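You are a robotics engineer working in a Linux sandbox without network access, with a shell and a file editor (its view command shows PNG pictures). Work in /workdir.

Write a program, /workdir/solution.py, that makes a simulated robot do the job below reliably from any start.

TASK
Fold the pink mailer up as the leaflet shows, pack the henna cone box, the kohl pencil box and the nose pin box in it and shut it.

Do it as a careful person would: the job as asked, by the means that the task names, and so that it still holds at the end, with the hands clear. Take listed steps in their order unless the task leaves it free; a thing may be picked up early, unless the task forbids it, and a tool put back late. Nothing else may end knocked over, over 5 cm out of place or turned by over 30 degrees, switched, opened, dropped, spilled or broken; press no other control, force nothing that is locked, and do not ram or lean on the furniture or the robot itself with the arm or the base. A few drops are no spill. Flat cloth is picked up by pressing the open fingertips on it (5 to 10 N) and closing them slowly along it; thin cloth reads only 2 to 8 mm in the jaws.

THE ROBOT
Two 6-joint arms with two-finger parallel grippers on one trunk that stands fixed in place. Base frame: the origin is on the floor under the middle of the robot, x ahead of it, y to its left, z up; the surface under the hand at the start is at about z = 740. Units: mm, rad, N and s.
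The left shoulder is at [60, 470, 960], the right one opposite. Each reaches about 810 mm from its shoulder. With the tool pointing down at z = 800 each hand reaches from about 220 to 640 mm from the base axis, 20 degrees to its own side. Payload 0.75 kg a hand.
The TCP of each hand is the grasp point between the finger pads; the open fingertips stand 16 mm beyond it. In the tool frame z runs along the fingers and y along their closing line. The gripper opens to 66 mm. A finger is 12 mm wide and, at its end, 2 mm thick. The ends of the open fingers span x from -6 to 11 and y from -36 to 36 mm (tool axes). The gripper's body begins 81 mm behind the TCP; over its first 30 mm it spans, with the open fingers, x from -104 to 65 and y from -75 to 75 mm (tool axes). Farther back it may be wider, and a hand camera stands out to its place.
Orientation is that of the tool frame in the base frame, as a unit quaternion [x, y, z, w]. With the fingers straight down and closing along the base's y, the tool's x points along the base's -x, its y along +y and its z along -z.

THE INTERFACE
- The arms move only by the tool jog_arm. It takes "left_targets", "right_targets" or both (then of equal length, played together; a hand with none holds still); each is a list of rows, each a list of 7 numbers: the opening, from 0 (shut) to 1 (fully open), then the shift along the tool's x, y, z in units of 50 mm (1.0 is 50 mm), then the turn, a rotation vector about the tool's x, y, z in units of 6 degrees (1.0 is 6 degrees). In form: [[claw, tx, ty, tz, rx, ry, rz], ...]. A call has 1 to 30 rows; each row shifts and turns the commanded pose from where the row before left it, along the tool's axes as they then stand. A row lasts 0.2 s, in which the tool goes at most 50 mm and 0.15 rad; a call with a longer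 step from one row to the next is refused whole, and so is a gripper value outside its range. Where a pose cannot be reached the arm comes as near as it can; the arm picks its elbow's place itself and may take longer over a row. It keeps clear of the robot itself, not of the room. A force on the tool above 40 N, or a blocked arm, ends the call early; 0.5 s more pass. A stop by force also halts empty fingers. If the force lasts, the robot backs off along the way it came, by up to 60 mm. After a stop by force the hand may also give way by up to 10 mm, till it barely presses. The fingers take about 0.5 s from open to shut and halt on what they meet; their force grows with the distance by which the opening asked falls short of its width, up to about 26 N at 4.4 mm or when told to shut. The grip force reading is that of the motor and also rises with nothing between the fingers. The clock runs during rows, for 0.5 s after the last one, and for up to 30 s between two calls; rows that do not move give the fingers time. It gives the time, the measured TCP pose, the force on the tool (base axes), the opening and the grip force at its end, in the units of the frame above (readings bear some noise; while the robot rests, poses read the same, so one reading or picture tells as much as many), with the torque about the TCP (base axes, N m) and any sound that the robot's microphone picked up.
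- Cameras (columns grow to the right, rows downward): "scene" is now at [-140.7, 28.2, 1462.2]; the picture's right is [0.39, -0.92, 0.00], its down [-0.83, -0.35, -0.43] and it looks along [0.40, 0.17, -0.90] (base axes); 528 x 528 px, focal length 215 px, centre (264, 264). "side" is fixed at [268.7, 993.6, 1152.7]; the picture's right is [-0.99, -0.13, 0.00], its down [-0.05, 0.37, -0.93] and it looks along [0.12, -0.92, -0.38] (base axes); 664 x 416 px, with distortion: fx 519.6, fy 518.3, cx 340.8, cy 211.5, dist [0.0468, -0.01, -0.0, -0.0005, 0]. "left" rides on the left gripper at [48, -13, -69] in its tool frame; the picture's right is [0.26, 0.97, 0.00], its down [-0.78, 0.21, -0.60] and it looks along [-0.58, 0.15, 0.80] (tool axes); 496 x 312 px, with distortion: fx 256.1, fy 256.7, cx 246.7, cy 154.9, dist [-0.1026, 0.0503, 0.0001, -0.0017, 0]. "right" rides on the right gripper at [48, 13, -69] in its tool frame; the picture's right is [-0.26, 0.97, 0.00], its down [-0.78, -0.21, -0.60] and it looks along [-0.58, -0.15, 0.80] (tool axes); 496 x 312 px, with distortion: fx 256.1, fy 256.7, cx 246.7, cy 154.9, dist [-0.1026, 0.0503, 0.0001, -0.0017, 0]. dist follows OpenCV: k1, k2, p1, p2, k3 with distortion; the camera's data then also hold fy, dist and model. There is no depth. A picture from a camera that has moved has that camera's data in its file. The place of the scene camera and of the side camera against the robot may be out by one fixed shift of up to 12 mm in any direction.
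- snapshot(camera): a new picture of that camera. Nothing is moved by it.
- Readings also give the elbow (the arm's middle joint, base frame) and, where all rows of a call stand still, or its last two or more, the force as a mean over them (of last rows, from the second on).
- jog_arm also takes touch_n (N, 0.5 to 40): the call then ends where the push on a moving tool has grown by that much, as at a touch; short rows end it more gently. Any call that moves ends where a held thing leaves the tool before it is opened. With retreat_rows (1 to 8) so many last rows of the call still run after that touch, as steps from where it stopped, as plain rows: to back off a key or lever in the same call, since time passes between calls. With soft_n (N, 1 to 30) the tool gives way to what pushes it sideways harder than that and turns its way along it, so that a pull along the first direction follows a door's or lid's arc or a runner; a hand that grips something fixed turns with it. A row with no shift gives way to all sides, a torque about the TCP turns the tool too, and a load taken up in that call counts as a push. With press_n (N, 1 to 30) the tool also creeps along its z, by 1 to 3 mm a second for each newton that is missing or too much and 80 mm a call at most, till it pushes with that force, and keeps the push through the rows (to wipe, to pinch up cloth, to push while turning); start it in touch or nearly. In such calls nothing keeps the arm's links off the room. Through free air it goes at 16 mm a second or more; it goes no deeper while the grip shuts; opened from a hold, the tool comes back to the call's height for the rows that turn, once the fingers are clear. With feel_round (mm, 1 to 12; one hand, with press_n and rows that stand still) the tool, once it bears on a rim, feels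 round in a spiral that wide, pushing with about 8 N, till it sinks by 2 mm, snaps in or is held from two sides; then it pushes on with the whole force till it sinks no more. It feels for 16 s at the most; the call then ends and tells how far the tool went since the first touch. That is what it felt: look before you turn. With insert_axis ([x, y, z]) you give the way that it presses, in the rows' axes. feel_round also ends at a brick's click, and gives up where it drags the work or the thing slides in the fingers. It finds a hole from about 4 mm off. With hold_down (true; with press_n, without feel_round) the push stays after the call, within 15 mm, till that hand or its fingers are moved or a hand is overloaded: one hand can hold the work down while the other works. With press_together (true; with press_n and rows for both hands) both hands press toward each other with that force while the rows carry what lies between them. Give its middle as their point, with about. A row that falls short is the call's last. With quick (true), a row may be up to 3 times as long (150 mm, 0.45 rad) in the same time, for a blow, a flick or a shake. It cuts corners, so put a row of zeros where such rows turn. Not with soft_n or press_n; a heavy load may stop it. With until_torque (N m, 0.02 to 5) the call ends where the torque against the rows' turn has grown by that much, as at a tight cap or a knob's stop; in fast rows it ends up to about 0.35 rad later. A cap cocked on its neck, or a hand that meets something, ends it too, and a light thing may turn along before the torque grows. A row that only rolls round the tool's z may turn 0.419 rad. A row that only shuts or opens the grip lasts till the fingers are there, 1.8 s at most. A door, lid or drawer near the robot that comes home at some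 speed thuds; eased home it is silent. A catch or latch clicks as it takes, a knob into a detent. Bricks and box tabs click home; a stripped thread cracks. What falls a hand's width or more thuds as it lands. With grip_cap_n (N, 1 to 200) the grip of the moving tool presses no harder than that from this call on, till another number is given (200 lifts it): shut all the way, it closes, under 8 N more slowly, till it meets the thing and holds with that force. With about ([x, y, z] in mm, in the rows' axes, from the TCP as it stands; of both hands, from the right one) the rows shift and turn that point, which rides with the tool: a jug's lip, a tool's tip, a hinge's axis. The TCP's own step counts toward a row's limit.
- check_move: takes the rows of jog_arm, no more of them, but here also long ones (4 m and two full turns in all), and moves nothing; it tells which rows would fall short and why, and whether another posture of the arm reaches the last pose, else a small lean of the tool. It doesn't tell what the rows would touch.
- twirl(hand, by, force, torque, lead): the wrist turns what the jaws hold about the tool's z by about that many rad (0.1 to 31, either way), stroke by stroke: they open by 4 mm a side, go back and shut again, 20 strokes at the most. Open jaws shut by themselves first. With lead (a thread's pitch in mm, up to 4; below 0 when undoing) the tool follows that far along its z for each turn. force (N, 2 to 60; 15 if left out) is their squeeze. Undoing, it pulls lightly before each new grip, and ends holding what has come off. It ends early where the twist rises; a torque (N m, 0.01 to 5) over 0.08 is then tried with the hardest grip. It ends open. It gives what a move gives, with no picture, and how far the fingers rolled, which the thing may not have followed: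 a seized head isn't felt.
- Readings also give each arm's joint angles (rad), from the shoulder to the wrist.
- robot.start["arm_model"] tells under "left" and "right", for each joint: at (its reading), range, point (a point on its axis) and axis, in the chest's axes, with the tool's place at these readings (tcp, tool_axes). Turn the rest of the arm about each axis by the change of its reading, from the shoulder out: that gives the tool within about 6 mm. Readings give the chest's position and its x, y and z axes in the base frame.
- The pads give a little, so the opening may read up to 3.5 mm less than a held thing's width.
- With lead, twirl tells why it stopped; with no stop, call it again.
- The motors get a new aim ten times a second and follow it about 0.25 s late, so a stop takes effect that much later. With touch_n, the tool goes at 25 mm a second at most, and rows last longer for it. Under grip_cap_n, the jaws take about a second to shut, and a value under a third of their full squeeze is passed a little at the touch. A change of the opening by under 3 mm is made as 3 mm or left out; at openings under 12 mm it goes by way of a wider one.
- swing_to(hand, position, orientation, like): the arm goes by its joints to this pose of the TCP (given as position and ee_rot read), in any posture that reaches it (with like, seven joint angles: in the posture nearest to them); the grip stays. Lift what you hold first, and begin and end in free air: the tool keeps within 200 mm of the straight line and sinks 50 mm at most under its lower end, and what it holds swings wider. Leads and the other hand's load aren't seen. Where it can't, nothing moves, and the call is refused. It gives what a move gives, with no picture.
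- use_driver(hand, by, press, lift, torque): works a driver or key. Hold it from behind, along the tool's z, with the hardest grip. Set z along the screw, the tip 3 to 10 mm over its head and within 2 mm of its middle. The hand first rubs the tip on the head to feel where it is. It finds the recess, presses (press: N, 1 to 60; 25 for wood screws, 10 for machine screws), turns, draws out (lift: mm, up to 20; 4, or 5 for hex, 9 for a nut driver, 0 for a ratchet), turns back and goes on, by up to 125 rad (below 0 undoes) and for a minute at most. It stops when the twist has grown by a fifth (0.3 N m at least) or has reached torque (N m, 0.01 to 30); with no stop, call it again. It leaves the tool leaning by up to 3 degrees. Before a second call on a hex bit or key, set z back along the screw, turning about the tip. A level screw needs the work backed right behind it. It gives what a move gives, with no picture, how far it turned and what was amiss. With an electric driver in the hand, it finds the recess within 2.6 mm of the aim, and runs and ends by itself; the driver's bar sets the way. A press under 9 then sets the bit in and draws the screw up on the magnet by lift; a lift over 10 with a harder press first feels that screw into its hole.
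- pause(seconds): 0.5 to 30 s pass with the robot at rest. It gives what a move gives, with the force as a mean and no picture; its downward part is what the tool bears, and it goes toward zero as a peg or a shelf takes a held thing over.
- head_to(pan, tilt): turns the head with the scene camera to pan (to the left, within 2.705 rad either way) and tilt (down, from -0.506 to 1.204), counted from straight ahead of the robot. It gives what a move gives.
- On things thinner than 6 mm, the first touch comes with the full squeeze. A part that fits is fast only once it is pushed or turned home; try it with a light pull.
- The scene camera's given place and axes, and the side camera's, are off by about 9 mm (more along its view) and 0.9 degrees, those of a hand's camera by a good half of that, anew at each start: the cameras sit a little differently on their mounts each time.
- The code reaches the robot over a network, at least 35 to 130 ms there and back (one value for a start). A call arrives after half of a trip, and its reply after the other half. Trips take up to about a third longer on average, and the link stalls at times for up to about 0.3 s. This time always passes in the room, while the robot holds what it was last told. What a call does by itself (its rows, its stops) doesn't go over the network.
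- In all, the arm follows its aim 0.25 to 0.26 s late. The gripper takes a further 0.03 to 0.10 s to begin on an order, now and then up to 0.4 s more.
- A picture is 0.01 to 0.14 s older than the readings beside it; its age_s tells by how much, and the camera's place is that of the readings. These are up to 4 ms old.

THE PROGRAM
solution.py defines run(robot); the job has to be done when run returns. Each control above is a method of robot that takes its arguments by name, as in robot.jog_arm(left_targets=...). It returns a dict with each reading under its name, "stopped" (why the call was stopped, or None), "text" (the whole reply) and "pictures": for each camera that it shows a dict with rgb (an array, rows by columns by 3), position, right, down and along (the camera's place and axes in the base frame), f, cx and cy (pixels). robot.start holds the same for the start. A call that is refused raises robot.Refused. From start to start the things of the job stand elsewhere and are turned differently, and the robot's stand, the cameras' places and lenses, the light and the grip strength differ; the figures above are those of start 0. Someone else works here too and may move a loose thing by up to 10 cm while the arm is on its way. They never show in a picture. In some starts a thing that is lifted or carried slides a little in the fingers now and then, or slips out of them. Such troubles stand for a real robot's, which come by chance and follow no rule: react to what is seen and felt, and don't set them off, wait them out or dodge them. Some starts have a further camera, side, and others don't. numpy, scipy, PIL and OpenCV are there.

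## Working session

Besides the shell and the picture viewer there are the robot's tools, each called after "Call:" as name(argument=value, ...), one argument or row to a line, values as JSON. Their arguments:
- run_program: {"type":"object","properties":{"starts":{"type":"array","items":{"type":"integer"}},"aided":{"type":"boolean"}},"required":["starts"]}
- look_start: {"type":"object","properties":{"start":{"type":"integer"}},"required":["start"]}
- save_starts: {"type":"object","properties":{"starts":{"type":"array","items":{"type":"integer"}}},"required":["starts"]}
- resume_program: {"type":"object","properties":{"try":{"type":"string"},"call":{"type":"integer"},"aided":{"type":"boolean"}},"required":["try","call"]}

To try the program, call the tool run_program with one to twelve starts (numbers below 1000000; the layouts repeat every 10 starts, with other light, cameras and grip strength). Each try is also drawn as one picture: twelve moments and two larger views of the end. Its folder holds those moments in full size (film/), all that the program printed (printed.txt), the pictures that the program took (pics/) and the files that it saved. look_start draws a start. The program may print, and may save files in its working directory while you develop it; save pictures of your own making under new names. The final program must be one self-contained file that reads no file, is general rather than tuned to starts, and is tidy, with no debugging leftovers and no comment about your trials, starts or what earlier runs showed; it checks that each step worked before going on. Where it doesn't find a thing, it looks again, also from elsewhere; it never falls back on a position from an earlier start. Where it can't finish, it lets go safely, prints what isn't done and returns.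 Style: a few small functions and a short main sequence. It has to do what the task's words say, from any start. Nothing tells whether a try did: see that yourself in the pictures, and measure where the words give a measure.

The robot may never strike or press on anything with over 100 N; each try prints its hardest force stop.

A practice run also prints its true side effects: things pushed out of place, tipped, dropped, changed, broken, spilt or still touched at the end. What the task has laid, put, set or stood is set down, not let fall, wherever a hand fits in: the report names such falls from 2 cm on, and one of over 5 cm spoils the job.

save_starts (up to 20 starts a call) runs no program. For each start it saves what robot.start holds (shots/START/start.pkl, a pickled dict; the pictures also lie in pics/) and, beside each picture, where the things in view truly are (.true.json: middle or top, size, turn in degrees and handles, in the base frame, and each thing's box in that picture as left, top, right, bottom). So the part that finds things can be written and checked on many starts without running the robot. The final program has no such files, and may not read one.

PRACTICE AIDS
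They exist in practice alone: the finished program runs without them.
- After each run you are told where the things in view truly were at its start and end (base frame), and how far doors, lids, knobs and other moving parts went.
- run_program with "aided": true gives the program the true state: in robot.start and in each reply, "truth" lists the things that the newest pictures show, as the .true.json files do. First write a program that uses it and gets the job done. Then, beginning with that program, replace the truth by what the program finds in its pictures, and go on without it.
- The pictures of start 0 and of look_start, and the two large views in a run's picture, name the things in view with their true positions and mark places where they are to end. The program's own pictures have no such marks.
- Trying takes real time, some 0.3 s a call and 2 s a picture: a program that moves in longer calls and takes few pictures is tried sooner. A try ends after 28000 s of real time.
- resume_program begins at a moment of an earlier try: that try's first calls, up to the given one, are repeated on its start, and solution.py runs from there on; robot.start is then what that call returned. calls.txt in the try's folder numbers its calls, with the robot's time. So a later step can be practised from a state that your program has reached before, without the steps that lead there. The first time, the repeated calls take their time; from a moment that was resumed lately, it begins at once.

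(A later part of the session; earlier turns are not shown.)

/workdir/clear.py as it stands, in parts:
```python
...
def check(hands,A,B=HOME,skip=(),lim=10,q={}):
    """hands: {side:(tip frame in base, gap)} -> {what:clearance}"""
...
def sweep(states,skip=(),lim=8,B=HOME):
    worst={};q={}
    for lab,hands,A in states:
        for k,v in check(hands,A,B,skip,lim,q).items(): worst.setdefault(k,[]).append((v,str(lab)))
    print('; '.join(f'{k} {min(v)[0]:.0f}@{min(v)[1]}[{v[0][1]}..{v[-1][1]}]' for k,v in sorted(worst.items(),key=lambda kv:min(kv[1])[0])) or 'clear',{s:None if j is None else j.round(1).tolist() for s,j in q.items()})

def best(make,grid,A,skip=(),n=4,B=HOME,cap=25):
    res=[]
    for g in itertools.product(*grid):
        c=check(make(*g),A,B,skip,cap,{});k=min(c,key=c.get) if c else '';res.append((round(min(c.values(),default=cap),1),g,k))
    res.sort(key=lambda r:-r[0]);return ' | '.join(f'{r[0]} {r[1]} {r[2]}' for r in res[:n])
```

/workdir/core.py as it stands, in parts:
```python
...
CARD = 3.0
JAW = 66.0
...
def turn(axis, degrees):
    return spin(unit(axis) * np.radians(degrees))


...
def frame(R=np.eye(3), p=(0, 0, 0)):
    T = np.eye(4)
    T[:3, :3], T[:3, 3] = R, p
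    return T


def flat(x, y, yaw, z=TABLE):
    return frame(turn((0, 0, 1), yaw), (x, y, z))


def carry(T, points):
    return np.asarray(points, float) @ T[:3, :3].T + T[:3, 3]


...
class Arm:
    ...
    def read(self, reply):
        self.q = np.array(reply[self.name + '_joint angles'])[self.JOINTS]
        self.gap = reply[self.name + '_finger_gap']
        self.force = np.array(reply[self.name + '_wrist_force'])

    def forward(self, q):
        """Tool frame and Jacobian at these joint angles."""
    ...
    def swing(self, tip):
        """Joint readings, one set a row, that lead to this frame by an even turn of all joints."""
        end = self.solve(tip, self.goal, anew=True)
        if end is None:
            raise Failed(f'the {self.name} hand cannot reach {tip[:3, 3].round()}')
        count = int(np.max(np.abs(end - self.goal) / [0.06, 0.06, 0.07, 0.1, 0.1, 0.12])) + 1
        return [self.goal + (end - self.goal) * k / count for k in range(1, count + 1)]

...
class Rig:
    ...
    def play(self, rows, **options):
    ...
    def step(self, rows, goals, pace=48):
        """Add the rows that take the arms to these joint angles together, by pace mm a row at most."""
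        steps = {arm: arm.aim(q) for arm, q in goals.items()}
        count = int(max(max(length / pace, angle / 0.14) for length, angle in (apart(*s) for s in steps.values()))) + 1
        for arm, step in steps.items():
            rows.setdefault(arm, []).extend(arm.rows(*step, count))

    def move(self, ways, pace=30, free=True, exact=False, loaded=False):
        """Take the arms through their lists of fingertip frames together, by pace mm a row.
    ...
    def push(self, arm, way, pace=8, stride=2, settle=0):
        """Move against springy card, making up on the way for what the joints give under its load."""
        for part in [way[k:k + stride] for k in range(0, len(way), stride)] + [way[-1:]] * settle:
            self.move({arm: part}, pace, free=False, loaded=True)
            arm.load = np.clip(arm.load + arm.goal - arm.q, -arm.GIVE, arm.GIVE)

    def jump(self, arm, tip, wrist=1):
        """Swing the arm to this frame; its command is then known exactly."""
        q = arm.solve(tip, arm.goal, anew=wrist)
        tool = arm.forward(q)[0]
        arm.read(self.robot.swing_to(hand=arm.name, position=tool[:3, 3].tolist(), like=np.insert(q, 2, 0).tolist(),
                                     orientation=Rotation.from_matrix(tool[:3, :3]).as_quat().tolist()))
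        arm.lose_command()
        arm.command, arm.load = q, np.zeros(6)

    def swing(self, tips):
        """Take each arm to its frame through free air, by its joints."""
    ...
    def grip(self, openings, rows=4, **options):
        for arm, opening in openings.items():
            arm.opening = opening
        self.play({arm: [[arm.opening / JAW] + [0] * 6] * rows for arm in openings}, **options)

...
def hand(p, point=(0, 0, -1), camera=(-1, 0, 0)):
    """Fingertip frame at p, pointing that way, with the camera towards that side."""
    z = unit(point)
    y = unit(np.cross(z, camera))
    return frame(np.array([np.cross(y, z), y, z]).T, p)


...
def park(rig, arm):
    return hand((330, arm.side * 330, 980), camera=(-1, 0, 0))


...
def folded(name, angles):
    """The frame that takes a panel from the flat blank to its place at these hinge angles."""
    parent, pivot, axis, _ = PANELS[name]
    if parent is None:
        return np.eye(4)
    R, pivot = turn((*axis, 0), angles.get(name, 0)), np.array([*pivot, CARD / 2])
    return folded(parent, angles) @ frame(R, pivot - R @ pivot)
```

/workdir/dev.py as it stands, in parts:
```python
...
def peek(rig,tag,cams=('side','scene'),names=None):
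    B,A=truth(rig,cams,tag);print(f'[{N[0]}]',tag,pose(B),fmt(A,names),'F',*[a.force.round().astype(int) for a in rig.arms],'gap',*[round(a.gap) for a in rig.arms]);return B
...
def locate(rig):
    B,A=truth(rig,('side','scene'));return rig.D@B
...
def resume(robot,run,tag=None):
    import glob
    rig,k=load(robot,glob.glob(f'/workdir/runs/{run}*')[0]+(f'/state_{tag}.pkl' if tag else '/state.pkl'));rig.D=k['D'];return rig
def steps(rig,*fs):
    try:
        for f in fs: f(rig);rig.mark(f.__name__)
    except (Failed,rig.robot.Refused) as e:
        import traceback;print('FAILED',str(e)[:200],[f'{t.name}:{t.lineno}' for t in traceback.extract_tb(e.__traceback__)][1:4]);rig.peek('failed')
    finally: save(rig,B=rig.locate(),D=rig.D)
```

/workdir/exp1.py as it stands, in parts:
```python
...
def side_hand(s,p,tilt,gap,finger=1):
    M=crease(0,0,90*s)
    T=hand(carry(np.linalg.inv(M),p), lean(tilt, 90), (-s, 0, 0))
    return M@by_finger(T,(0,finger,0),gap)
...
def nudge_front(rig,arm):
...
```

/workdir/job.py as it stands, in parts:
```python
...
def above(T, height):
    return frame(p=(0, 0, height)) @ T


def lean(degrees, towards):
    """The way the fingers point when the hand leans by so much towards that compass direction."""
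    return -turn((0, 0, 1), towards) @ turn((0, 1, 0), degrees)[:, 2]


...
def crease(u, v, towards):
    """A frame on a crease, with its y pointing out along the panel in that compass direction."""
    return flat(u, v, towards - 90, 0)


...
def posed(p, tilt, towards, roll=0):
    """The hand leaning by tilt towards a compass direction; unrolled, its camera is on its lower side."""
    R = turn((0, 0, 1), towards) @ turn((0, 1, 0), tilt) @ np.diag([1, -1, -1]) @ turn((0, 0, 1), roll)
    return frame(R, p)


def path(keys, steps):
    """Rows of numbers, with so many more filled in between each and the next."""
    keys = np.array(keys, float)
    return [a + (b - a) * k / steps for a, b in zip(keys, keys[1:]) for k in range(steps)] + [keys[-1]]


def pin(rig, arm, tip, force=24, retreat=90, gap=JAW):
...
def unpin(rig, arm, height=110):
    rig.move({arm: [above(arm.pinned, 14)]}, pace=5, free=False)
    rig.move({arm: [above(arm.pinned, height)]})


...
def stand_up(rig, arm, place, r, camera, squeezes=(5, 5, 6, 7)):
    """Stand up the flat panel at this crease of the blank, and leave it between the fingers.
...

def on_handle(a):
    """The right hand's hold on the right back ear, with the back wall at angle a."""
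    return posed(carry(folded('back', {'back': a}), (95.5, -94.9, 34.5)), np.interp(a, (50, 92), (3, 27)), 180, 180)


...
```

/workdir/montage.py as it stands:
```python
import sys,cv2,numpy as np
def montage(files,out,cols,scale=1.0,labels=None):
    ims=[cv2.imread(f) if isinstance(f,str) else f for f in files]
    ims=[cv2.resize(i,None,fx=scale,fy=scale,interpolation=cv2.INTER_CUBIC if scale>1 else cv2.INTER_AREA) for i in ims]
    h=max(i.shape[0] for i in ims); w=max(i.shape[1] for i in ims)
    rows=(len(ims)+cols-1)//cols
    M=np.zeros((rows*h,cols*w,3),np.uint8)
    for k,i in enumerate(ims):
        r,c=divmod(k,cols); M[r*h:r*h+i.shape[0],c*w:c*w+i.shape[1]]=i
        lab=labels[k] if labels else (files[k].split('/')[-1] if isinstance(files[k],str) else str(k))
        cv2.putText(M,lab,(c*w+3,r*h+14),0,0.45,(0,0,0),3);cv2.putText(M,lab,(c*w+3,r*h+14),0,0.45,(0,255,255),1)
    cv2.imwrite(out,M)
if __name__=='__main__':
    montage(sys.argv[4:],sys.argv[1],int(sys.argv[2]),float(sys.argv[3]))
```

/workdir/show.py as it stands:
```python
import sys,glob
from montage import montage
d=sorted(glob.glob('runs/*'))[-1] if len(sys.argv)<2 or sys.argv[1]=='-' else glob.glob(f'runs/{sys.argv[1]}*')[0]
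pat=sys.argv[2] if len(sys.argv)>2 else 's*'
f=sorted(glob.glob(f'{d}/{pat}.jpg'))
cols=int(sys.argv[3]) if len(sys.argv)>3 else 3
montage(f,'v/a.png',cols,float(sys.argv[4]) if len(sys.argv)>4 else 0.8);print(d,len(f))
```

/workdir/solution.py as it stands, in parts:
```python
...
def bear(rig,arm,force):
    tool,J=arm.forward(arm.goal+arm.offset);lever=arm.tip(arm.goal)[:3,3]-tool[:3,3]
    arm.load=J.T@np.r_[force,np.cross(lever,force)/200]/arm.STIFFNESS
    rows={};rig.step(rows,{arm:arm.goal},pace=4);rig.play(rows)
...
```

Call:
resume_program(
  try="050_start16",
  call=392,
  aided=true,
)

```text
start 16: the program ran to its end; ended at 640 s after 50 calls; force stops 0; side effects: none; picture: runs/051_start16/film.png
truly, at the start (base frame, mm): pink mailer middle [330.0, 42.0, 741.0], turned -94.0 degrees; henna cone box middle [614.0, 385.0, 749.0], turned -178.0 degrees; pink mailer inside top [334.0, 42.0, 743.0], turned -94.0 degrees; kohl pencil box middle [559.0, -178.0, 748.0], turned -93.0 degrees; nose pin box middle [668.0, -114.0, 749.0], turned 90.0 degrees; pink mailer left outer wall middle [339.0, 172.0, 741.0], turned to -0.0 degrees (shut 90.0, open 0.0); pink mailer left wall top middle [341.0, 207.0, 741.0], turned to 0.0 degrees (shut 90.0, open 0.0); pink mailer left front ear middle [252.0, 168.0, 741.0], turned to -0.0 degrees (shut 90.0, open 0.0); pink mailer left inner wall middle [343.0, 241.0, 741.0], turned to 0.0 degrees (shut 90.0, open 0.0); pink mailer left back ear middle [424.0, 157.0, 741.0], turned to 0.0 degrees (shut 90.0, open 0.0); pink mailer front wall middle [243.0, 48.0, 741.0], turned to -0.0 degrees (shut 90.0, open 0.0); pink mailer right outer wall middle [322.0, -87.0, 741.0], turned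 to -0.0 degrees (shut 90.0, open 0.0); pink mailer right front ear middle [236.0, -72.0, 741.0], turned to -0.0 degrees (shut 90.0, open 0.0); pink mailer right wall top middle [320.0, -122.0, 741.0], turned to 0.0 degrees (shut 90.0, open 0.0); pink mailer right inner wall middle [317.0, -156.0, 741.0], turned to 0.0 degrees (shut 90.0, open 0.0); pink mailer back wall middle [418.0, 37.0, 741.0], turned to -0.0 degrees (shut 90.0, open 0.0)
truly, at the end (base frame, mm): pink mailer middle [358.0, 13.0, 742.0], turned -94.0 degrees; henna cone box middle [614.0, 385.0, 749.0], turned -178.0 degrees; pink mailer inside top [362.0, 12.0, 743.0], turned -94.0 degrees; kohl pencil box middle [272.0, -388.0, 748.0], turned 90.0 degrees; nose pin box middle [668.0, -114.0, 749.0], turned 90.0 degrees; pink mailer left wall top middle [365.0, 108.0, 805.0], turned to 91.1 degrees (shut 90.0, open 0.0); pink mailer left inner wall middle [364.0, 104.0, 774.0], turned to 88.3 degrees (shut 90.0, open 0.0); pink mailer left outer wall middle [365.0, 111.0, 773.0], turned to 89.5 degrees (shut 90.0, open 0.0); pink mailer left back ear middle [451.0, 102.0, 767.0], turned to 89.3 degrees (shut 90.0, open 0.0); pink mailer front wall middle [301.0, 16.0, 773.0], turned to 87.8 degrees (shut 90.0, open 0.0); pink mailer back wall middle [446.0, 7.0, 741.0], turned to 0.1 degrees (shut 90.0, open 0.0); pink mailer left lid wing middle [540.0, 111.0, 742.0], turned to 0.2 degrees (shut 90.0, open 0.0); pink mailer lid middle [532.0, 1.0, 742.0], turned to 0.0 degrees (shut 90.0, open 0.0); pink mailer right front ear middle [319.0, -82.0, 773.0], turned to 84.0 degrees (shut 90.0, open 0.0); pink mailer right back ear middle [438.0, -87.0, 767.0], turned to 90.6 degrees (shut 90.0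, open 0.0); pink mailer right outer wall middle [350.0, -117.0, 742.0], turned to 0.0 degrees (shut 90.0, open 0.0)
truly, parts that move: pink mailer left outer wall turns from 90 (shut) to 0 (open) degrees: -0 at the start, -0 to 90.5 on the way, 89.5 at the end; pink mailer left wall top turns from 90 (shut) to 0 (open) degrees: 0 at the start, 0 to 92.3 on the way, 91.1 at the end; pink mailer left front ear turns from 90 (shut) to 0 (open) degrees: -0 at the start, -0 to 90 on the way, 89.5 at the end; pink mailer left inner wall turns from 90 (shut) to 0 (open) degrees: 0 at the start, 0 to 124.2 on the way, 88.3 at the end; pink mailer left back ear turns from 90 (shut) to 0 (open) degrees: 0 at the start, 0 to 89.3 on the way, 89.3 at the end; pink mailer front wall turns from 90 (shut) to 0 (open) degrees: -0 at the start, -0 to 87.8 on the way, 87.8 at the end; pink mailer right outer wall turns from 90 (shut) to 0 (open) degrees: -0 at the start, -0 to -0 on the way, 0 at the end; pink mailer right front ear turns from 90 (shut) to 0 (open) degrees: -0 at the start, -0 to 84 on the way, 84 at the end
[1] over [360.2  13.   -3.3]  F [ 2 -3 -2] [-2 -1  1] gap 8 0
    [90.4, 59.0, 120.5]  [ 35.3 103.9  72.4]
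[0.8 1.1 1.  1.5 1.  2.7]
[2] press16 [360.   13.   -3.3]  F [ 3 -1 -5] [-2 -3 18] gap 8 0
    [90.4, 59.7, 119.8]  [ 35.1 103.6  70.2]
[3] press22 [360.   13.   -3.3]  F [ 2 -2 -5] [ 0 -2 20] gap 8 0
    [90.4, 60.8, 118.8]  [ 36.  104.1  70.7]
[4] press28 [359.7  13.5  -3.5]  F [ 2 -2 -4] [-2 -2 26] gap 9 0
    [90.0, 74.2, 106.0]  [ 35.5 103.2  69.6]
[5] press34 [359.7  13.5  -3.5]  F [ 3 -1 -6] [ 0 -1 26] gap 9 0
    [90.0, 78.1, 102.2]  [ 35.1 102.8  68.3]
[6] press40 [359.8  13.6  -3.5]  F [ 4 -1 -6] [ 0  0 30] gap 9 0
    [90.0, 83.3, 97.1] heard: click, click [ 35.1 102.3  67.2]
[7] off [358.1  12.8  -3.8]  F [ 1 -2  1] [ 4  5 -3] gap 9 0
    [90.2, 92.3, 88.2] heard: click, click [ 34.6 102.3  75.8]
[8] open [358.3  12.6  -3.7]  F [ 1 -2 -1] [ 6  5 -3] gap 40 0
    [89.5, 91.1, 88.3] heard: click, click [ 34.5 102.5  75.8]
[9] == press_top [358.3  12.6  -3.7] Lt=91 Li=88 Lo=90 Lbe=89 front=88 Rfe=84 Rbe=91 F [ 1 -2 -1] [ 6  5 -3] gap 40 0
```

```bash
cd /workdir
cat > t9.py <<'E'
from clear import *
from exp1 import *
B=flat(370,15,0)
E={(w+' ear',t):87 for w in ('front','back') for t in (1,-1)}
A={'front':83,**E,('outer',1):48,('inner',1):67,'back':92}
SK=('tip','fin+/table','fin-/table','fin+/base','fin-/base','Rfin+/Rbe','Rfin-/Rbe','Rfin+/Rfe','Rfin-/Rfe')
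print(best(lambda u,v,t,az,roll:{1:(B@posed((u,v,3),t,az,roll),66),-1:(B@on_handle(92),3)},[(-15,0,15),(10,25),(15,25),(180,150,120),(180,135,225,0)],A,SK,n=10,B=B))
print(check({-1:(B@on_handle(92),3)},A,B,('tip',),25))
E
python3 t9.py
```

```text
0.0 (-15, 25, 25, 150, 180) Lfin+/front | 0.0 (-15, 25, 25, 120, 180) Lfin+/front | 0.0 (0, 25, 15, 120, 180) Lfin+/front | 0.0 (0, 25, 25, 120, 180) Lfin+/front | 0.0 (15, 10, 25, 120, 180) Lfin+/front | 0.0 (15, 25, 25, 120, 180) Lfin+/front | -0.9 (-15, 10, 25, 150, 180) hands | -2.3 (15, 25, 15, 120, 180) hands | -2.7 (0, 10, 25, 120, 180) hands | -4.7 (15, 25, 25, 120, 0) hands
{'Rfin+/Rfe': np.float64(7.5736518000037565), 'Rfin+/Rbe': np.float64(0.0), 'Rfin-/Rfe': np.float64(8.059315523831636), 'Rfin-/Rbe': np.float64(1.6103901751185674), 'Rcam/lid': np.float64(15.463461654804469), 'Rcam/Rw': np.float64(12.98301376220514)}
```

```bash
cd /workdir && cat > t9.py <<'E'
from clear import *
from exp1 import *
from scipy.optimize import differential_evolution
B=flat(370,15,0)
E={(w+' ear',t):87 for w in ('front','back') for t in (1,-1)}
A={'front':83,**E,('outer',1):48,('inner',1):67,'back':92}
SK=('tip','fin+/table','fin-/table','fin+/base','fin-/base','Rfin+/Rbe','Rfin-/Rbe','Rfin+/Rfe','Rfin-/Rfe')
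def hd(a,back,out):
    p=carry(folded('back', {'back': a}), (92, -94.9-38*np.sin(np.radians(out)), 1.5+38*np.cos(np.radians(out))))
    return frame(turn((0,-1,0),back)@turn((1,0,0),out)@hand((0,0,0),camera=(1,0,0))[:3,:3],p)
for gap in (66,40):
  def f(x,pr=False):
    u,v,t,az,roll,back=x
    c=check({1:(B@posed((u,v,3),t,az,roll),gap),-1:(B@hd(92,back,10),3)},A,B,SK,30,{})
    if 'hands' in c: c['hands']+=15
    if pr: print(gap,np.round(x),{k:round(v) for k,v in c.items() if v<22})
    return -min(c.values(),default=30)
  r=differential_evolution(f,[(-25,40),(10,55),(0,35),(60,220),(0,360),(20,50)],popsize=8,maxiter=14,seed=1,polish=False);f(r.x,True)
E
time python3 t9.py
```

```text
66 [ 11.  28.  19. 207. 185.  21.] {'Lfin+/back': 22, 'Lfin+/lid': 22, 'Lfin-/front': 8, 'Lfin-/Lfe': 20, 'Lrail/front': 18, 'Lcam/lid': 12, 'Rcam/Rw': 5, 'hands': 10}
40 [ -9.  30.   3. 135. 113.  41.] {'Lfin-/front': 10, 'Lfin-/Lfe': 17, 'Lrail/lid': 20, 'Lrail/Li': 8, 'Lcam/lid': 7, 'Lcam/Lw': 18, 'Rfin-/front': 15, 'Rd405/plate': 18, 'hands': 17}
real	1m29.988s
user	1m26.733s
sys	0m0.267s
```

```bash
cd /workdir && cp job.py job_old5.py && python3 - <<'E'
s=open('job.py').read()
s=s[:s.index('def on_handle')]
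s+='''def nudge_front(rig, arm):
    B = rig.locate()

    def at(a):
        return B @ posed(carry(folded('front', {'front': a}), (-56.5 - 48, 60, -1)), 25, 180, 0)
    rig.grip({arm: 0}, rows=1)
    rig.swing({arm: above(at(60), 80)})
    rig.move({arm: [at(60)]})
    rig.push(arm, [at(a) for a in (75, 85, 93)], pace=5, settle=1)
    rig.robot.pause(seconds=4)
    rig.move({arm: [at(65), above(at(60), 80)]}, pace=8, free=False)


def on_inner(s, outer, inner, x):
    """The distance from the middle and the height of a place on the inner wall, x from its hinge."""
    angles = {('outer', s): outer, ('top', s): inner / 2, ('inner', s): inner / 2}
    return carry(folded(('inner', s), angles), (0, s * (168 + x), -1))[1:] * (s, 1)


def astride(s, v, w, tilt=0, gap=0, u=0, back=0):
    """The hand across a side wall, its inner fingertip v from the middle at the height w.

    It leans outwards by tilt and towards the robot by back; a gap below 0 places the outer fingertip."""
    tip = hand((u, s * v, w), lean(tilt, 90 * s)) @ frame(turn((0, -1, 0), back))
    return tip @ frame(p=(0, s * gap / 2, 0))


def crease_side(rig, arm):
    s = arm.side
    stand_up(rig, arm, crease(0, 164.5 * s, 90 * s), 65.7, -s, (5, 5, 6, 7))
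    B = rig.locate()
    held = [B @ astride(s, 98.3 + 66 * np.cos(a), 30 + 66 * np.sin(a)) for a in np.radians(range(0, 91, 15))]
    rig.move({arm: held[:1]}, pace=5, free=False)
    rig.grip({arm: 0}, rows=3, grip_cap_n=12)
    rig.push(arm, held[1:], pace=6)

    def at(outer, inner, tilt, x=42):
        return B @ astride(s, *on_inner(s, outer, inner, x), tilt, -28)
    rig.move({arm: [(at(90, 5, 3, 28), 28)]}, pace=4, free=False)
    rig.push(arm, [at(90, *k) for k in ((20, 10, 32), (40, 20, 37), (60, 30), (82, 40), (105, 30), (125, 20))], pace=6)
    rig.robot.pause(seconds=4)
    rig.peek('over')
    rig.move({arm: [at(85, 110, 25), at(70, 95, 30), at(55, 80, 30), at(45, 70, 30)]}, pace=8, free=False)
    rig.move({arm: [above(arm.tip(arm.goal), 50)]})


def on_handle(a):
    """The right hand's hold on the right back ear, with the back wall at the angle a."""
    R = turn((0, -1, 0), np.interp(a, (30, 92), (3, 30))) @ turn((1, 0, 0), 10) @ hand((0, 0, 0), camera=(1, 0, 0))[:3, :3]
    return frame(R, carry(folded('back', {'back': a}), (92, -101, 37)))


def middle_pin():
    return posed((12, 30, 3), 18, 195, 180)


def raise_back(rig):
    L, R = rig.arms
    pin(rig, L, rig.locate() @ middle_pin(), retreat=120)
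    B = rig.locate()
    rig.grip({R: 40}, rows=1, grip_cap_n=200)
    rig.swing({R: above(B @ on_handle(0), 70)})
    rig.move({R: [B @ on_handle(0)]}, pace=15, exact=True)
    rig.grip({R: 0}, rows=3, grip_cap_n=12)
    rig.peek('handle')
    for aa in ((10, 20, 30), (40, 50, 60), (70, 80, 88), (94, 94)):
        rig.push(R, [B @ on_handle(a) for a in aa], pace=6, stride=3)
        rig.peek('raise')
    rig.grip({R: 0}, rows=3, grip_cap_n=200)
    rig.bear(R, (0, 0, -18))
    rig.peek('pressed')
    unpin(rig, L, 130)


def close_keys(s):
    keys = [(147, 84, 212, 10), (111, 93, 176, 10), (70, 88, 132, 18), (58, 77, 104, 25), (57, 68, 100, 18),
            (59, 52, 100, 8), (65, 39, 100, 2), (75, 33, 100, 0), (89, 31, 100, 0)]
    gaps = [(v, w, tilt, min(JAW, (outer - v) / np.cos(np.radians(tilt)))) for v, w, outer, tilt in path(keys, 2)]
    return [(astride(s, v, w, tilt, gap, -8, 30), gap) for v, w, tilt, gap in gaps]


def close_side(rig, arm):
    B = rig.locate()
    keys = [(B @ tip, gap) for tip, gap in close_keys(arm.side)]
    rig.grip({arm: JAW}, rows=1, grip_cap_n=200)
    rig.swing({arm: above(keys[0][0], 45)})
    rig.move({arm: keys[:1]})
    for k in range(1, len(keys), 2):
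        rig.push(arm, keys[k:k + 2], pace=5, stride=1)
        rig.peek(f'close{k + 1}', names='Lo Lt Li Ro Rt Ri front back Lfe Lbe Rfe Rbe'.replace('LR'[arm.side > 0], 'x'))
    rig.grip({arm: 0}, rows=4)


def on_lid(a, r=125, v=-40):
    """The shut right hand against the inside of the lid, which is bent back by the angle a."""
    p = carry(folded('lid', {'back': 90, 'lid': -a}), (119.6 + r, v, CARD + 4))
    return posed(p, np.interp(a, (0, 80), (30, 25)), -135, 0)


def bend_lid_back(rig):
    B, R = rig.locate(), rig.right
    rig.grip({R: 30}, rows=3)
    rig.move({R: [above(R.tip(), 70)]}, pace=10)
    rig.grip({R: 0}, rows=1)
    rig.swing({R: B @ frame(p=(-15, 0, 0)) @ on_lid(-12)})
    rig.move({R: [B @ on_lid(a) for a in range(-10, 81, 10)]}, pace=12, free=False)
    rig.robot.pause(seconds=4)
    rig.peek('over')
    rig.move({R: [B @ on_lid(a) for a in range(70, 19, -10)]}, pace=15, free=False)


def across_top(s, v, w):
    """The shut hand lying across the top of a side wall, from inside."""
    return posed((30, s * v, w), 72, -78 * s, -90 * s)


def press_top(rig, arm, other):
    B, s = rig.locate(), other.side
    rig.grip({other: 0}, rows=2, grip_cap_n=6)
    rig.grip({arm: 0}, rows=1, grip_cap_n=200)
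    rig.swing({arm: B @ across_top(s, -10, 140)})
    rig.move({arm: [B @ across_top(s, 60, 84), B @ across_top(s, 103, 80)]}, pace=10, exact=True)
    rig.move({arm: [B @ across_top(s, 103, 70)]}, pace=3, free=False)
    rig.heard = ''
    for force in (20, 28, 34, 40, 45, 50):
        rig.bear(arm, (0, 0, -force))
        rig.peek(f'press{force}', names='Lo Lt Li Ro Rt Ri front back'.replace('LR'[s > 0], 'x'))
        if rig.heard or arm.force[2] > 35:
            break
    print(rig.heard)
    rig.move({arm: [B @ across_top(s, 103, 80)]}, pace=3, free=False)
    rig.move({arm: [B @ across_top(s, -10, 140)]})
'''
open('job.py','w').write(s)
c=open('core.py').read()
c=c.replace('''    def jump(self''','''    def bear(self, arm, force):
        """Push with the fingertips where they are."""
        tool, J = arm.forward(arm.goal + arm.offset)
        lever, rows = arm.tip(arm.goal)[:3, 3] - tool[:3, 3], {}
        arm.load = J.T @ np.r_[force, np.cross(lever, force) / 200] / arm.STIFFNESS
        self.step(rows, {arm: arm.goal}, pace=4)
        self.play(rows)

    def jump(self''')
open('core.py','w').write(c)
E
cat > t9.py <<'E'
from clear import *
import exp1
print(np.abs(exp1.side_hand(1,(0,60,50),20,40,-1)-astride(1,60,50,20,40)).max(),np.abs(exp1.side_hand(-1,(0,-60,50),20,40,1)-astride(-1,60,50,20,-40)).max())
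B=flat(365,15,0)
E={(w+' ear',t):87 for w in ('front','back') for t in (1,-1)}
A={'front':83,**E,('outer',1):48,('inner',1):67}
SK=('tip','fin+/table','fin-/table','fin+/base','fin-/base','Rfin+/Rbe','Rfin-/Rbe')
sweep([(a,{1:(B@middle_pin(),66),-1:(B@on_handle(a),3)},{**A,'back':a}) for a in (0,20,40,60,80,92)],skip=SK,B=B,lim=14)
A['back']=91
sweep([(h,{1:(above(B@middle_pin(),h),66),-1:(B@on_handle(92),3)},A) for h in (0,30,60,90,130)],skip=SK,B=B,lim=14)
K=close_keys(1)
st=[(48,2,67),(60,2,68),(77,3,79),(85,4,86),(90,5,94),(90,7,112),(90,8,131),(90,20,132),(90,48,124)]
sweep([(k,{1:(B@K[2*k][0],K[2*k][1]),-1:(B@on_handle(92),3)},{**A,('outer',1):o,('top',1):t,('inner',1):i}) for k,(o,t,i) in enumerate(st)],skip=SK+('Lfin+/Lo','Lfin-/Li'),B=B,lim=14)
A.update({('outer',1):90,('top',1):58,('inner',1):122});P={1:(B@K[-1][0],9)};SK=('tip','Lfin')
sweep([(a,{**P,-1:(B@on_lid(a),0)},{**A,'lid':-max(a,0)}) for a in (-12,0,20,40,60,80)],skip=SK,B=B,lim=14)
A['lid']=-43
sweep([(v,{**P,-1:(B@across_top(1,v,w),0)},A) for v,w in ((-10,140),(25,112),(60,84),(103,80),(103,68))],skip=SK+('Rfin+/L','Rfin-/L'),B=B,lim=14)
E
time python3 t9.py
```

```text
0.0 2.3015831204557017e-15
hands -7@92[40..92]; Rfin-/Rfe 5@92[92..92]; Rfin+/Rfe 9@92[92..92]; Lcam/lid 10@92[92..92] {1: [1.1, 0.8, 1.3, -0.4, 0.9, -1.6], -1: [1.0, 0.6, 1.9, -0.9, 0.4, -1.4]}
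hands -23@30[0..130]; Rfin-/Rfe 5@0[0..130]; Rfin+/Rfe 9@0[0..130]; Lcam/flap 10@90[60..130]; Lcam/lid 10@60[0..60] {1: [1.1, 0.6, 1.3, -0.3, 1.2, -1.7], -1: [1.0, 0.6, 1.9, -0.9, 0.4, -1.4]}
Lfin+/Lt 0@7[3..8]; Lfin+/Lfe 1@7[3..8]; Lfin+/Li 3@6[3..8]; Lfin-/Lt 3@8[8..8]; Rfin-/Rfe 5@0[0..8]; Lfin-/Lfe 5@8[8..8]; Lfin-/Lo 8@8[8..8]; Rfin+/Rfe 9@0[0..8]; Lfin+/Lbe 9@7[6..8]; Lfin-/Lbe 11@8[8..8]; Ld405/flap 12@5[5..8]; Lfin-/front 14@8[8..8] {1: [1.1, 0.6, 1.9, -0.8, 0.6, 1.7], -1: [1.0, 0.6, 1.9, -0.9, 0.4, -1.4]}
Rfin+/flap 0@0[0..80]; Rfin-/flap 0@0[0..80]; Rfin+/lid 12@80[80..80]; Ld405/flap 13@-12[-12..0]; Rfin-/lid 14@80[80..80] {1: [1.1, 0.6, 1.9, -0.8, 0.6, 1.7], -1: [0.7, 0.9, 0.9, 0.0, 0.9, -0.1]}
Rcam/lid 0@103[-10..103]; Rrail/back 0@103[25..103]; Rrail/lid 0@103[25..103]; Rfin+/back 0@103[60..103]; Rfin+/lid 0@103[60..103]; Rbody/lid 0@103[60..103]; Rrail/Rw 0@25[-10..25]; Rbody/Rw 1@103[60..103]; hands 5@103[103..103]; Rrail/Rbe 9@25[25..25]; Rfin-/lid 10@103[103..103]; Rcam/Rw 12@-10[-10..25]; Rcam/back 13@103[103..103] {1: [1.1, 0.6, 1.9, -0.8, 0.6, 1.7], -1: [0.8, 1.1, 1.1, 1.6, 0.9, 2.6]}
real	0m2.765s
user	0m2.201s
sys	0m0.168s
```

```bash
cd /workdir && cat > t9.py <<'E'
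from clear import *
B=flat(365,15,0)
E={(w+' ear',t):87 for w in ('front','back') for t in (1,-1)}
A={'front':83,**E,('outer',1):48,('inner',1):67,'back':91}
SK=('tip','fin+/table','fin-/table','fin+/base','fin-/base','Rfin+/Rbe','Rfin-/Rbe','Rfe')
for v0,sl in ((30,.5),(38,.3),(38,.5)):
  sweep([(h,{1:(B@frame(p=(0,v0-30+sl*min(h,60),h))@middle_pin(),66),-1:(B@on_handle(92),3)},A) for h in (0,15,30,45,60,90,130)],skip=SK,B=B,lim=14)
K=close_keys(1)
A.update({('outer',1):90,('top',1):58,('inner',1):122,'lid':-43});P={1:(B@K[-1][0],9)};SK=('tip','Lfin')
for u,az in ((15,-90),(20,-95),(25,-100),(10,-90)):
  sweep([(v,{**P,-1:(B@posed((u,v,w),72,az,270),0)},A) for v,w in ((20,140),(60,84),(103,80),(103,68))],skip=SK+('Rfin+/L','Rfin-/L'),B=B,lim=14)
E
time python3 t9.py
```

```text
hands -23@30[0..90]; Lfin-/Li 7@60[45..60]; Lfin-/Lfe 10@45[15..45]; Lrail/Li 10@15[15..30]; Lcam/flap 10@90[60..130]; Lcam/lid 10@60[0..60]; Lfin-/Lbe 12@30[30..45] {1: [1.0, 0.5, 1.4, -0.3, 1.1, -1.7], -1: [1.0, 0.6, 1.9, -0.9, 0.4, -1.4]}
hands -23@30[0..90]; Lrail/Li 5@15[0..30]; Lfin-/Lfe 6@0[0..45]; Lfin-/Lbe 10@15[0..45]; Lcam/flap 10@90[60..130]; Lcam/lid 10@60[0..60]; Lfin-/Li 10@60[45..60] {1: [1.0, 0.5, 1.4, -0.3, 1.1, -1.7], -1: [1.0, 0.6, 1.9, -0.9, 0.4, -1.4]}
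hands -18@30[0..90]; Lfin-/Li 0@60[30..90]; Lrail/Li 2@15[0..30]; Lfin-/Lfe 3@30[0..45]; Lfin-/Lbe 4@30[0..45]; Lcam/flap 10@90[60..130]; Lcam/lid 10@60[0..60]; Lcam/Lw 13@60[60..60] {1: [1.0, 0.5, 1.5, -0.3, 1.1, -1.7], -1: [1.0, 0.6, 1.9, -0.9, 0.4, -1.4]}
hands -15@103[60..103]; Rcam/lid 0@103[60..103]; Rcam/back 7@103[103..103] {1: [1.1, 0.6, 1.9, -0.8, 0.6, 1.7], -1: [0.9, 1.0, 1.4, 2.0, 0.7, 2.3]}
hands -18@103[60..103]; Rcam/lid 0@103[60..103]; Rcam/back 7@103[103..103] {1: [1.1, 0.6, 1.9, -0.8, 0.6, 1.7], -1: [0.9, 0.9, 1.4, 2.2, 0.7, 2.2]}
hands -24@103[60..103]; Rcam/lid 0@103[60..103]; Rcam/back 7@103[103..103] {1: [1.1, 0.6, 1.9, -0.8, 0.6, 1.7], -1: [0.9, 0.9, 1.4, 2.3, 0.6, 2.1]}
hands -20@103[60..103]; Rcam/lid 0@103[60..103]; Rcam/back 7@103[103..103] {1: [1.1, 0.6, 1.9, -0.8, 0.6, 1.7], -1: [0.9, 1.0, 1.4, 2.0, 0.7, 2.3]}
real	0m2.502s
user	0m2.271s
sys	0m0.080s
```

```bash
cd /workdir && python3 - <<'E'
s=open('job.py').read()
s=s.replace("turn((1, 0, 0), 10) @ hand","turn((1, 0, 0), 18) @ hand").replace("(92, -101, 37)","(92, -106, 35.5)")
s=s.replace("posed((12, 30, 3), 18, 195, 180)","posed((12, 31, 3), 18, 188, 180)")
s=s.replace("tilt, gap, -8, 30)","tilt, gap, -11, 30)")
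s=s.replace("posed((30, s * v, w), 72, -78 * s, -90 * s)","posed((18, s * v, w), 72, -90 * s, -90 * s)")
s=s.replace("def on_lid(a, r=125, v=-40)","def on_lid(a, r=92, v=-45)").replace("(119.6 + r, v, CARD + 4)","(119.6 + r, v, CARD + 2)").replace("np.interp(a, (0, 80), (30, 25))","np.interp(a, (0, 80), (40, 25))")
s=s.replace("range(-10, 81, 10)","range(-10, 101, 10)").replace("range(70, 19, -10)","range(90, 29, -10)")
s=s.replace("across_top(s, -10, 140)","across_top(s, 20, 150)")
open('job.py','w').write(s)
E
cat > t9.py <<'E'
from clear import *
B=flat(365,15,0)
E={(w+' ear',t):87 for w in ('front','back') for t in (1,-1)}
A={'front':83,**E,('outer',1):48,('inner',1):67,('back ear',-1):72}
SK=('tip','fin+/table','fin-/table','fin+/base','fin-/base','Rfin+/Rbe','Rfin-/Rbe')
sweep([(a,{1:(B@middle_pin(),66),-1:(B@on_handle(a),3)},{**A,'back':a}) for a in (0,20,40,60,80,92)],skip=SK,B=B,lim=14)
A['back']=91
sweep([(h,{1:(above(B@middle_pin(),h),66),-1:(B@on_handle(92),3)},A) for h in (0,30,45,60,90,130)],skip=SK,B=B,lim=14)
K=close_keys(1)
A.update({('outer',1):90,('top',1):58,('inner',1):122});P={1:(B@K[-1][0],9)};SK=('tip','Lfin')
sweep([(a,{**P,-1:(B@on_lid(a),0)},{**A,'lid':-max(a,0)}) for a in (-12,0,20,40,60,80,100)],skip=SK,B=B,lim=14)
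A['lid']=-55
sweep([(v,{**P,-1:(B@across_top(1,v,w),0)},A) for v,w in ((20,150),(40,112),(60,84),(103,80),(103,68))],skip=SK+('Rfin+/L','Rfin-/L'),B=B,lim=14)
E
time python3 t9.py
cat > solution.py <<'E'
import sys; sys.path.insert(0,'/workdir')
from dev import *
from job import *
def run(robot):
    rig=resume(robot,'046','nudged');L,R=rig.arms
    def handle(rig):
        rig.swing({L:park(rig,L)});unpin(rig,R);rig.swing({R:park(rig,R)});raise_back(rig)
    def close_l(rig): close_side(rig,L)
    def press_l(rig): press_top(rig,R,L)
    steps(rig,handle,close_l,bend_lid_back,press_l)
E
```

```text
R jump -1@92[92..92]; hands -1@92[60..92]; Rfin-/Rfe 4@92[92..92]; Lcam/lid 9@92[92..92]; Lfin-/Lfe 11@0[0..92]; Lfin-/Lbe 13@92[92..92]; Lrail/Li 14@0[0..92] {1: [1.1, 0.8, 1.4, -0.4, 0.9, -1.7], -1: [1.0, 0.5, 2.0, -1.2, 0.2, -1.1]}
hands -15@30[0..90]; Rfin-/Rfe 4@0[0..130]; Lcam/flap 9@90[60..130]; Lcam/lid 9@60[0..60]; Lfin-/Lfe 11@0[0..0]; Lfin-/Lbe 13@0[0..0]; Lrail/Li 14@0[0..0] {1: [1.1, 0.6, 1.3, -0.3, 1.1, -1.8], -1: [1.0, 0.5, 2.0, -1.2, 0.2, -1.1]}
Rfin-/flap 0@0[-12..60]; Rfin+/lid 0@0[0..100]; Rfin-/lid 0@0[0..100]; Rfin+/flap 0@0[0..60] {1: [1.1, 0.6, 1.9, -0.8, 0.6, 1.7], -1: [0.8, 0.9, 1.1, 0.0, 0.7, -0.0]}
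hands -10@103[60..103]; Rcam/lid 0@103[60..103]; Rcam/back 7@103[103..103] {1: [1.1, 0.6, 1.9, -0.8, 0.6, 1.7], -1: [0.9, 1.0, 1.4, 2.0, 0.7, 2.3]}
real	0m2.585s
user	0m1.903s
sys	0m0.251s
```

```bash
cd /workdir && python3 - <<'E'
s=open('job.py').read()
s=s.replace("turn((1, 0, 0), 18) @ hand","turn((1, 0, 0), 15) @ hand").replace("(92, -106, 35.5)","(90, -105.5, 41)").replace("(30, 92), (3, 30)","(30, 92), (3, 23)")
s=s.replace("np.interp(a, (0, 80), (40, 25)), -135, 0)","np.interp(a, (0, 80), (44, 25)), np.interp(a, (0, 80), (-165, -135)), 0)")
s=s.replace("posed((12, 31, 3), 18, 188, 180)","posed((12, 33, 3), 18, 182, 180)")
open('job.py','w').write(s)
E
sed -i "s/('back ear',-1):72/('back ear',-1):75/" t9.py; python3 t9.py
```

```text
hands -3@92[60..92]; Rfin-/Rfe 3@92[92..92]; Lfin-/Lfe 6@0[0..92]; Lcam/lid 8@92[92..92]; Lfin-/Lbe 9@80[80..92]; Lrail/Li 9@0[0..92]; Rcam/Rw 10@92[92..92] {1: [1.0, 0.8, 1.4, -0.4, 0.8, -1.8], -1: [0.9, 0.5, 1.9, -0.5, 0.3, -1.8]}
hands -14@45[0..90]; Rfin-/Rfe 3@0[0..130]; Lfin-/Lfe 6@0[0..0]; Lcam/flap 9@90[60..130]; Lrail/Li 9@0[0..30]; Lcam/lid 9@60[0..60]; Lfin-/Lbe 10@0[0..0]; Rcam/Rw 12@0[0..130] {1: [1.0, 0.6, 1.4, -0.3, 1.1, -1.9], -1: [0.9, 0.5, 1.9, -0.5, 0.3, -1.8]}
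Rfin-/lid 0@0[0..100]; Rfin+/lid 0@0[0..100]; Rfin-/flap 0@0[0..60]; Rfin+/flap 2@0[0..60] {1: [1.1, 0.6, 1.9, -0.8, 0.6, 1.7], -1: [0.8, 0.9, 1.1, 0.0, 0.7, -0.0]}
hands -10@103[60..103]; Rcam/lid 0@103[60..103]; Rcam/back 7@103[103..103] {1: [1.1, 0.6, 1.9, -0.8, 0.6, 1.7], -1: [0.9, 1.0, 1.4, 2.0, 0.7, 2.3]}
```

Call:
resume_program(
  try="046_start16",
  call=348,
  aided=true,
)

```text
start 16: the program ran to its end; ended at 732 s after 138 calls; force stops 0; side effects: eid box left front ear is still touched; eid box left roll is still touched; eid box left inner is still touched; picture: runs/052_start16/film.png
truly, at the start (base frame, mm): pink mailer middle [330.0, 42.0, 741.0], turned -94.0 degrees; henna cone box middle [614.0, 385.0, 749.0], turned -178.0 degrees; pink mailer inside top [334.0, 42.0, 743.0], turned -94.0 degrees; kohl pencil box middle [559.0, -178.0, 748.0], turned -93.0 degrees; nose pin box middle [668.0, -114.0, 749.0], turned 90.0 degrees; pink mailer left outer wall middle [339.0, 172.0, 741.0], turned to -0.0 degrees (shut 90.0, open 0.0); pink mailer left wall top middle [341.0, 207.0, 741.0], turned to 0.0 degrees (shut 90.0, open 0.0); pink mailer left front ear middle [252.0, 168.0, 741.0], turned to -0.0 degrees (shut 90.0, open 0.0); pink mailer left inner wall middle [343.0, 241.0, 741.0], turned to 0.0 degrees (shut 90.0, open 0.0); pink mailer left back ear middle [424.0, 157.0, 741.0], turned to 0.0 degrees (shut 90.0, open 0.0); pink mailer front wall middle [243.0, 48.0, 741.0], turned to -0.0 degrees (shut 90.0, open 0.0); pink mailer right outer wall middle [322.0, -87.0, 741.0], turned to -0.0 degrees (shut 90.0, open 0.0); pink mailer right front ear middle [236.0, -72.0, 741.0], turned to -0.0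 degrees (shut 90.0, open 0.0); pink mailer right wall top middle [320.0, -122.0, 741.0], turned to 0.0 degrees (shut 90.0, open 0.0); pink mailer right inner wall middle [317.0, -156.0, 741.0], turned to 0.0 degrees (shut 90.0, open 0.0); pink mailer back wall middle [418.0, 37.0, 741.0], turned to -0.0 degrees (shut 90.0, open 0.0)
truly, at the end (base frame, mm): pink mailer middle [357.0, -4.0, 742.0], turned -99.0 degrees; henna cone box middle [614.0, 385.0, 749.0], turned -178.0 degrees; pink mailer inside top [361.0, -4.0, 743.0], turned -99.0 degrees; kohl pencil box middle [272.0, -388.0, 748.0], turned 90.0 degrees; nose pin box middle [668.0, -114.0, 749.0], turned 90.0 degrees; pink mailer left wall top middle [376.0, 110.0, 806.0], turned to -2.6 degrees (shut 90.0, open 0.0); pink mailer left front ear middle [337.0, 97.0, 775.0], turned to 86.4 degrees (shut 90.0, open 0.0); pink mailer left outer wall middle [374.0, 101.0, 772.0], turned to 75.3 degrees (shut 90.0, open 0.0); pink mailer left inner wall middle [374.0, 99.0, 837.0], turned to 40.7 degrees (shut 90.0, open 0.0); pink mailer left back ear middle [441.0, 79.0, 779.0], turned to 89.3 degrees (shut 90.0, open 0.0); pink mailer front wall middle [297.0, 6.0, 772.0], turned to 82.2 degrees (shut 90.0, open 0.0); pink mailer back wall middle [439.0, -17.0, 758.0], turned to 31.0 degrees (shut 90.0, open 0.0); pink mailer right back ear middle [410.0, -111.0, 778.0], turned to 84.6 degrees (shut 90.0, open 0.0); pink mailer left lid wing middle [531.0, 79.0, 802.0], turned to 0.1 degrees (shut 90.0, open 0.0); pink mailer lid middle [512.0, -29.0, 802.0], turned to -0.2 degrees (shut 90.0, open 0.0); pink mailer right front ear middle [305.0, -96.0, 775.0], turned to 79.2 degrees (shut 90.0, open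 0.0)
truly, parts that move: pink mailer left outer wall turns from 90 (shut) to 0 (open) degrees: -0 at the start, -0 to 81.5 on the way, 75.3 at the end; pink mailer left wall top turns from 90 (shut) to 0 (open) degrees: 0 at the start, -4.7 to 1.9 on the way, -2.6 at the end; pink mailer left front ear turns from 90 (shut) to 0 (open) degrees: -0 at the start, -0 to 87.8 on the way, 86.4 at the end; pink mailer left inner wall turns from 90 (shut) to 0 (open) degrees: 0 at the start, 0 to 69.5 on the way, 40.7 at the end; pink mailer left back ear turns from 90 (shut) to 0 (open) degrees: 0 at the start, 0 to 89.3 on the way, 89.3 at the end; pink mailer front wall turns from 90 (shut) to 0 (open) degrees: -0 at the start, -0 to 85.5 on the way, 82.2 at the end; pink mailer right outer wall turns from 90 (shut) to 0 (open) degrees: -0 at the start, -0 to 11.2 on the way, 0.2 at the end; pink mailer right front ear turns from 90 (shut) to 0 (open) degrees: -0 at the start, -0 to 85.2 on the way, 79.2 at the end
89 Rfe=84 Lt=2 F [-1 -2 28] [11  6 -6] gap 65 2
[3] raise [358.1  14.9  -5.1] Rbe=78 front=84 Lfe=83 Rfe=84 back=42 Lo=48 Lbe=89 Lt=2 F [-1  0 29] [11  4 -5] gap 65 3
[4] raise [358.1  14.8  -5.1] Rbe=84 Rfe=84 front=84 back=71 Lfe=83 Lo=48 Lt=2 F [ 1 -2 21] [2 0 7] gap 66 5
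[5] raise [358.1  14.8  -5.1] Rbe=83 Rfe=84 front=84 back=73 Lfe=83 Lo=48 Lt=2 F [ 1 -3 21] [0 1 9] gap 66 5
[6] pressed [358.1  14.8  -5.1] Rbe=82 Rfe=83 back=77 front=84 Lfe=83 Lo=48 Lt=2 F [ 2 -5 19] [-2  1 20] gap 66 4
[7] == handle [359.7  13.2  -6.3] Rbe=83 Rfe=85 Ro=4 Li=67 back=77 F [ 0  0 -3] [-3 -2 23] gap 66 3
[8] close2 [359.3  12.4  -5.4] Li=53 Lt=-1 Lo=39 Lfe=83 back=77 Lbe=89 F [-1  3  1] [-4 -4 17] gap 66 2
[9] close4 [359.5  12.1  -5.5] Lt=-1 Lfe=83 Lo=44 Li=53 Lbe=89 F [-2  2  2] [-2 -3 17] gap 66 2
[10] close6 [360.   12.3  -5.9] Lo=65 Lfe=86 Lt=-4 Li=48 front=86 F [-1  5  3] [-2 -2 18] gap 52 2
slip 3
[11] close8 [362.3   4.9  -5.1] Lfe=83 Lo=59 Lt=-3 Li=62 front=83 F [-2 10  3] [-1 -4  4] gap 47 2
[12] close10 [362.5   3.9  -4.7] Lfe=85 Lo=67 Lt=-2 Li=66 front=83 F [-1  7  3] [ 0 -4  2] gap 44 3
[13] close12 [363.1   4.8  -5. ] Lfe=85 Lo=69 Lt=2 Li=69 front=83 F [-1  3  2] [-1 -3  3] gap 44 3
[14] close14 [363.4   5.6  -5.4] Lfe=86 Lo=73 Lt=1 Li=62 front=82 F [0 5 3] [ 0 -2  3] gap 42 4
[15] close16 [363.9   5.1  -6.2] Lt=-5 Lfe=88 Lo=81 Li=40 Lbe=89 F [ 0  1 15] [-2 -3  2] gap 21 5
[16] == close_l [364.    5.1  -6.3] Lt=-5 Lfe=88 Lo=80 Rbe=84 Rfe=79 Li=40 Ro=1 Lbe=89 F [ 2  0 14] [-1 -3  4] gap 21 5
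[17] over [359.2   1.6  -8.6] Lt=-2 Lfe=87 Lo=78 Li=40 Lbe=89 back=31 Rbe=85 front=82 F [ 2  3 10] [1 0 2] gap 20 0
[18] == bend_lid_back [358.9   1.4  -8.9] Lt=-2 Lfe=87 Lo=77 Li=40 Lbe=89 front=82 back=31 Rbe=85 F [ 2  4 15] [ 4  5 -2] gap 19 0
[19] press20 [358.1  -2.7  -9.2] Lt=-3 Lo=76 Li=41 front=82 back=31 F [ 2  0 11] [0 0 2] gap 18 0
[20] press28 [358.   -2.9  -9. ] Lt=-3 Lo=75 Li=41 front=82 back=31 F [ 5 -1  9] [ 2  0 13] gap 18 0
[21] press34 [358.   -2.9  -9. ] Lt=-3 Lo=75 Li=41 front=82 back=31 F [ 1  0 10] [ 5  6 13] gap 18 0
[22] press40 [357.8  -3.   -9.1] Lt=-3 Lo=75 Li=41 front=82 back=31 F [ 2 -2 10] [ 4  6 20] gap 18 0
[23] press45 [357.8  -3.   -9.1] Lt=-3 Lo=75 Li=41 front=82 back=31 F [ 5 -2  8] [ 6  8 26] gap 18 0
[24] press50 [357.8  -3.   -9.1] Lt=-3 Lo=75 Li=41 front=82 back=31 F [ 4 -2  5] [ 6 10 32] gap 18 0

[25] == press_l [357.   -4.   -9.3] Lt=-3 Lfe=86 Lo=75 Li=41 Lbe=89 front=82 back=31 Rbe=85 Rfe=79 F [ 3  1 10] [ 3  4 -3] gap 18 0
```

```bash
cd /workdir && head -8 runs/052_start16/printed.txt; python3 show.py - 's00[1-9]*' 3 0.65
```

```text
pin [ 3.2 -4.5 22.1] [-1.4  1.2  1.6]
[1] handle [361.2  15.8  -3.4] Rbe=78 front=84 Lfe=83 Lo=48 Lbe=89 Lt=2 Li=67 F [ 2 -4 24] [1 0 0] gap 65 3
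[2] raise [359.   15.1  -4.6] Rbe=74 front=84 Lfe=83 Lo=48 back=14 Lbe=89 Rfe=84 Lt=2 F [-1 -2 28] [11  6 -6] gap 65 2
[3] raise [358.1  14.9  -5.1] Rbe=78 front=84 Lfe=83 Rfe=84 back=42 Lo=48 Lbe=89 Lt=2 F [-1  0 29] [11  4 -5] gap 65 3
[4] raise [358.1  14.8  -5.1] Rbe=84 Rfe=84 front=84 back=71 Lfe=83 Lo=48 Lt=2 F [ 1 -2 21] [2 0 7] gap 66 5
[5] raise [358.1  14.8  -5.1] Rbe=83 Rfe=84 front=84 back=73 Lfe=83 Lo=48 Lt=2 F [ 1 -3 21] [0 1 9] gap 66 5
[6] pressed [358.1  14.8  -5.1] Rbe=82 Rfe=83 back=77 front=84 Lfe=83 Lo=48 Lt=2 F [ 2 -5 19] [-2  1 20] gap 66 4
[7] == handle [359.7  13.2  -6.3] Rbe=83 Rfe=85 Ro=4 Li=67 back=77 F [ 0  0 -3] [-3 -2 23] gap 66 3
runs/052_start16 9
```

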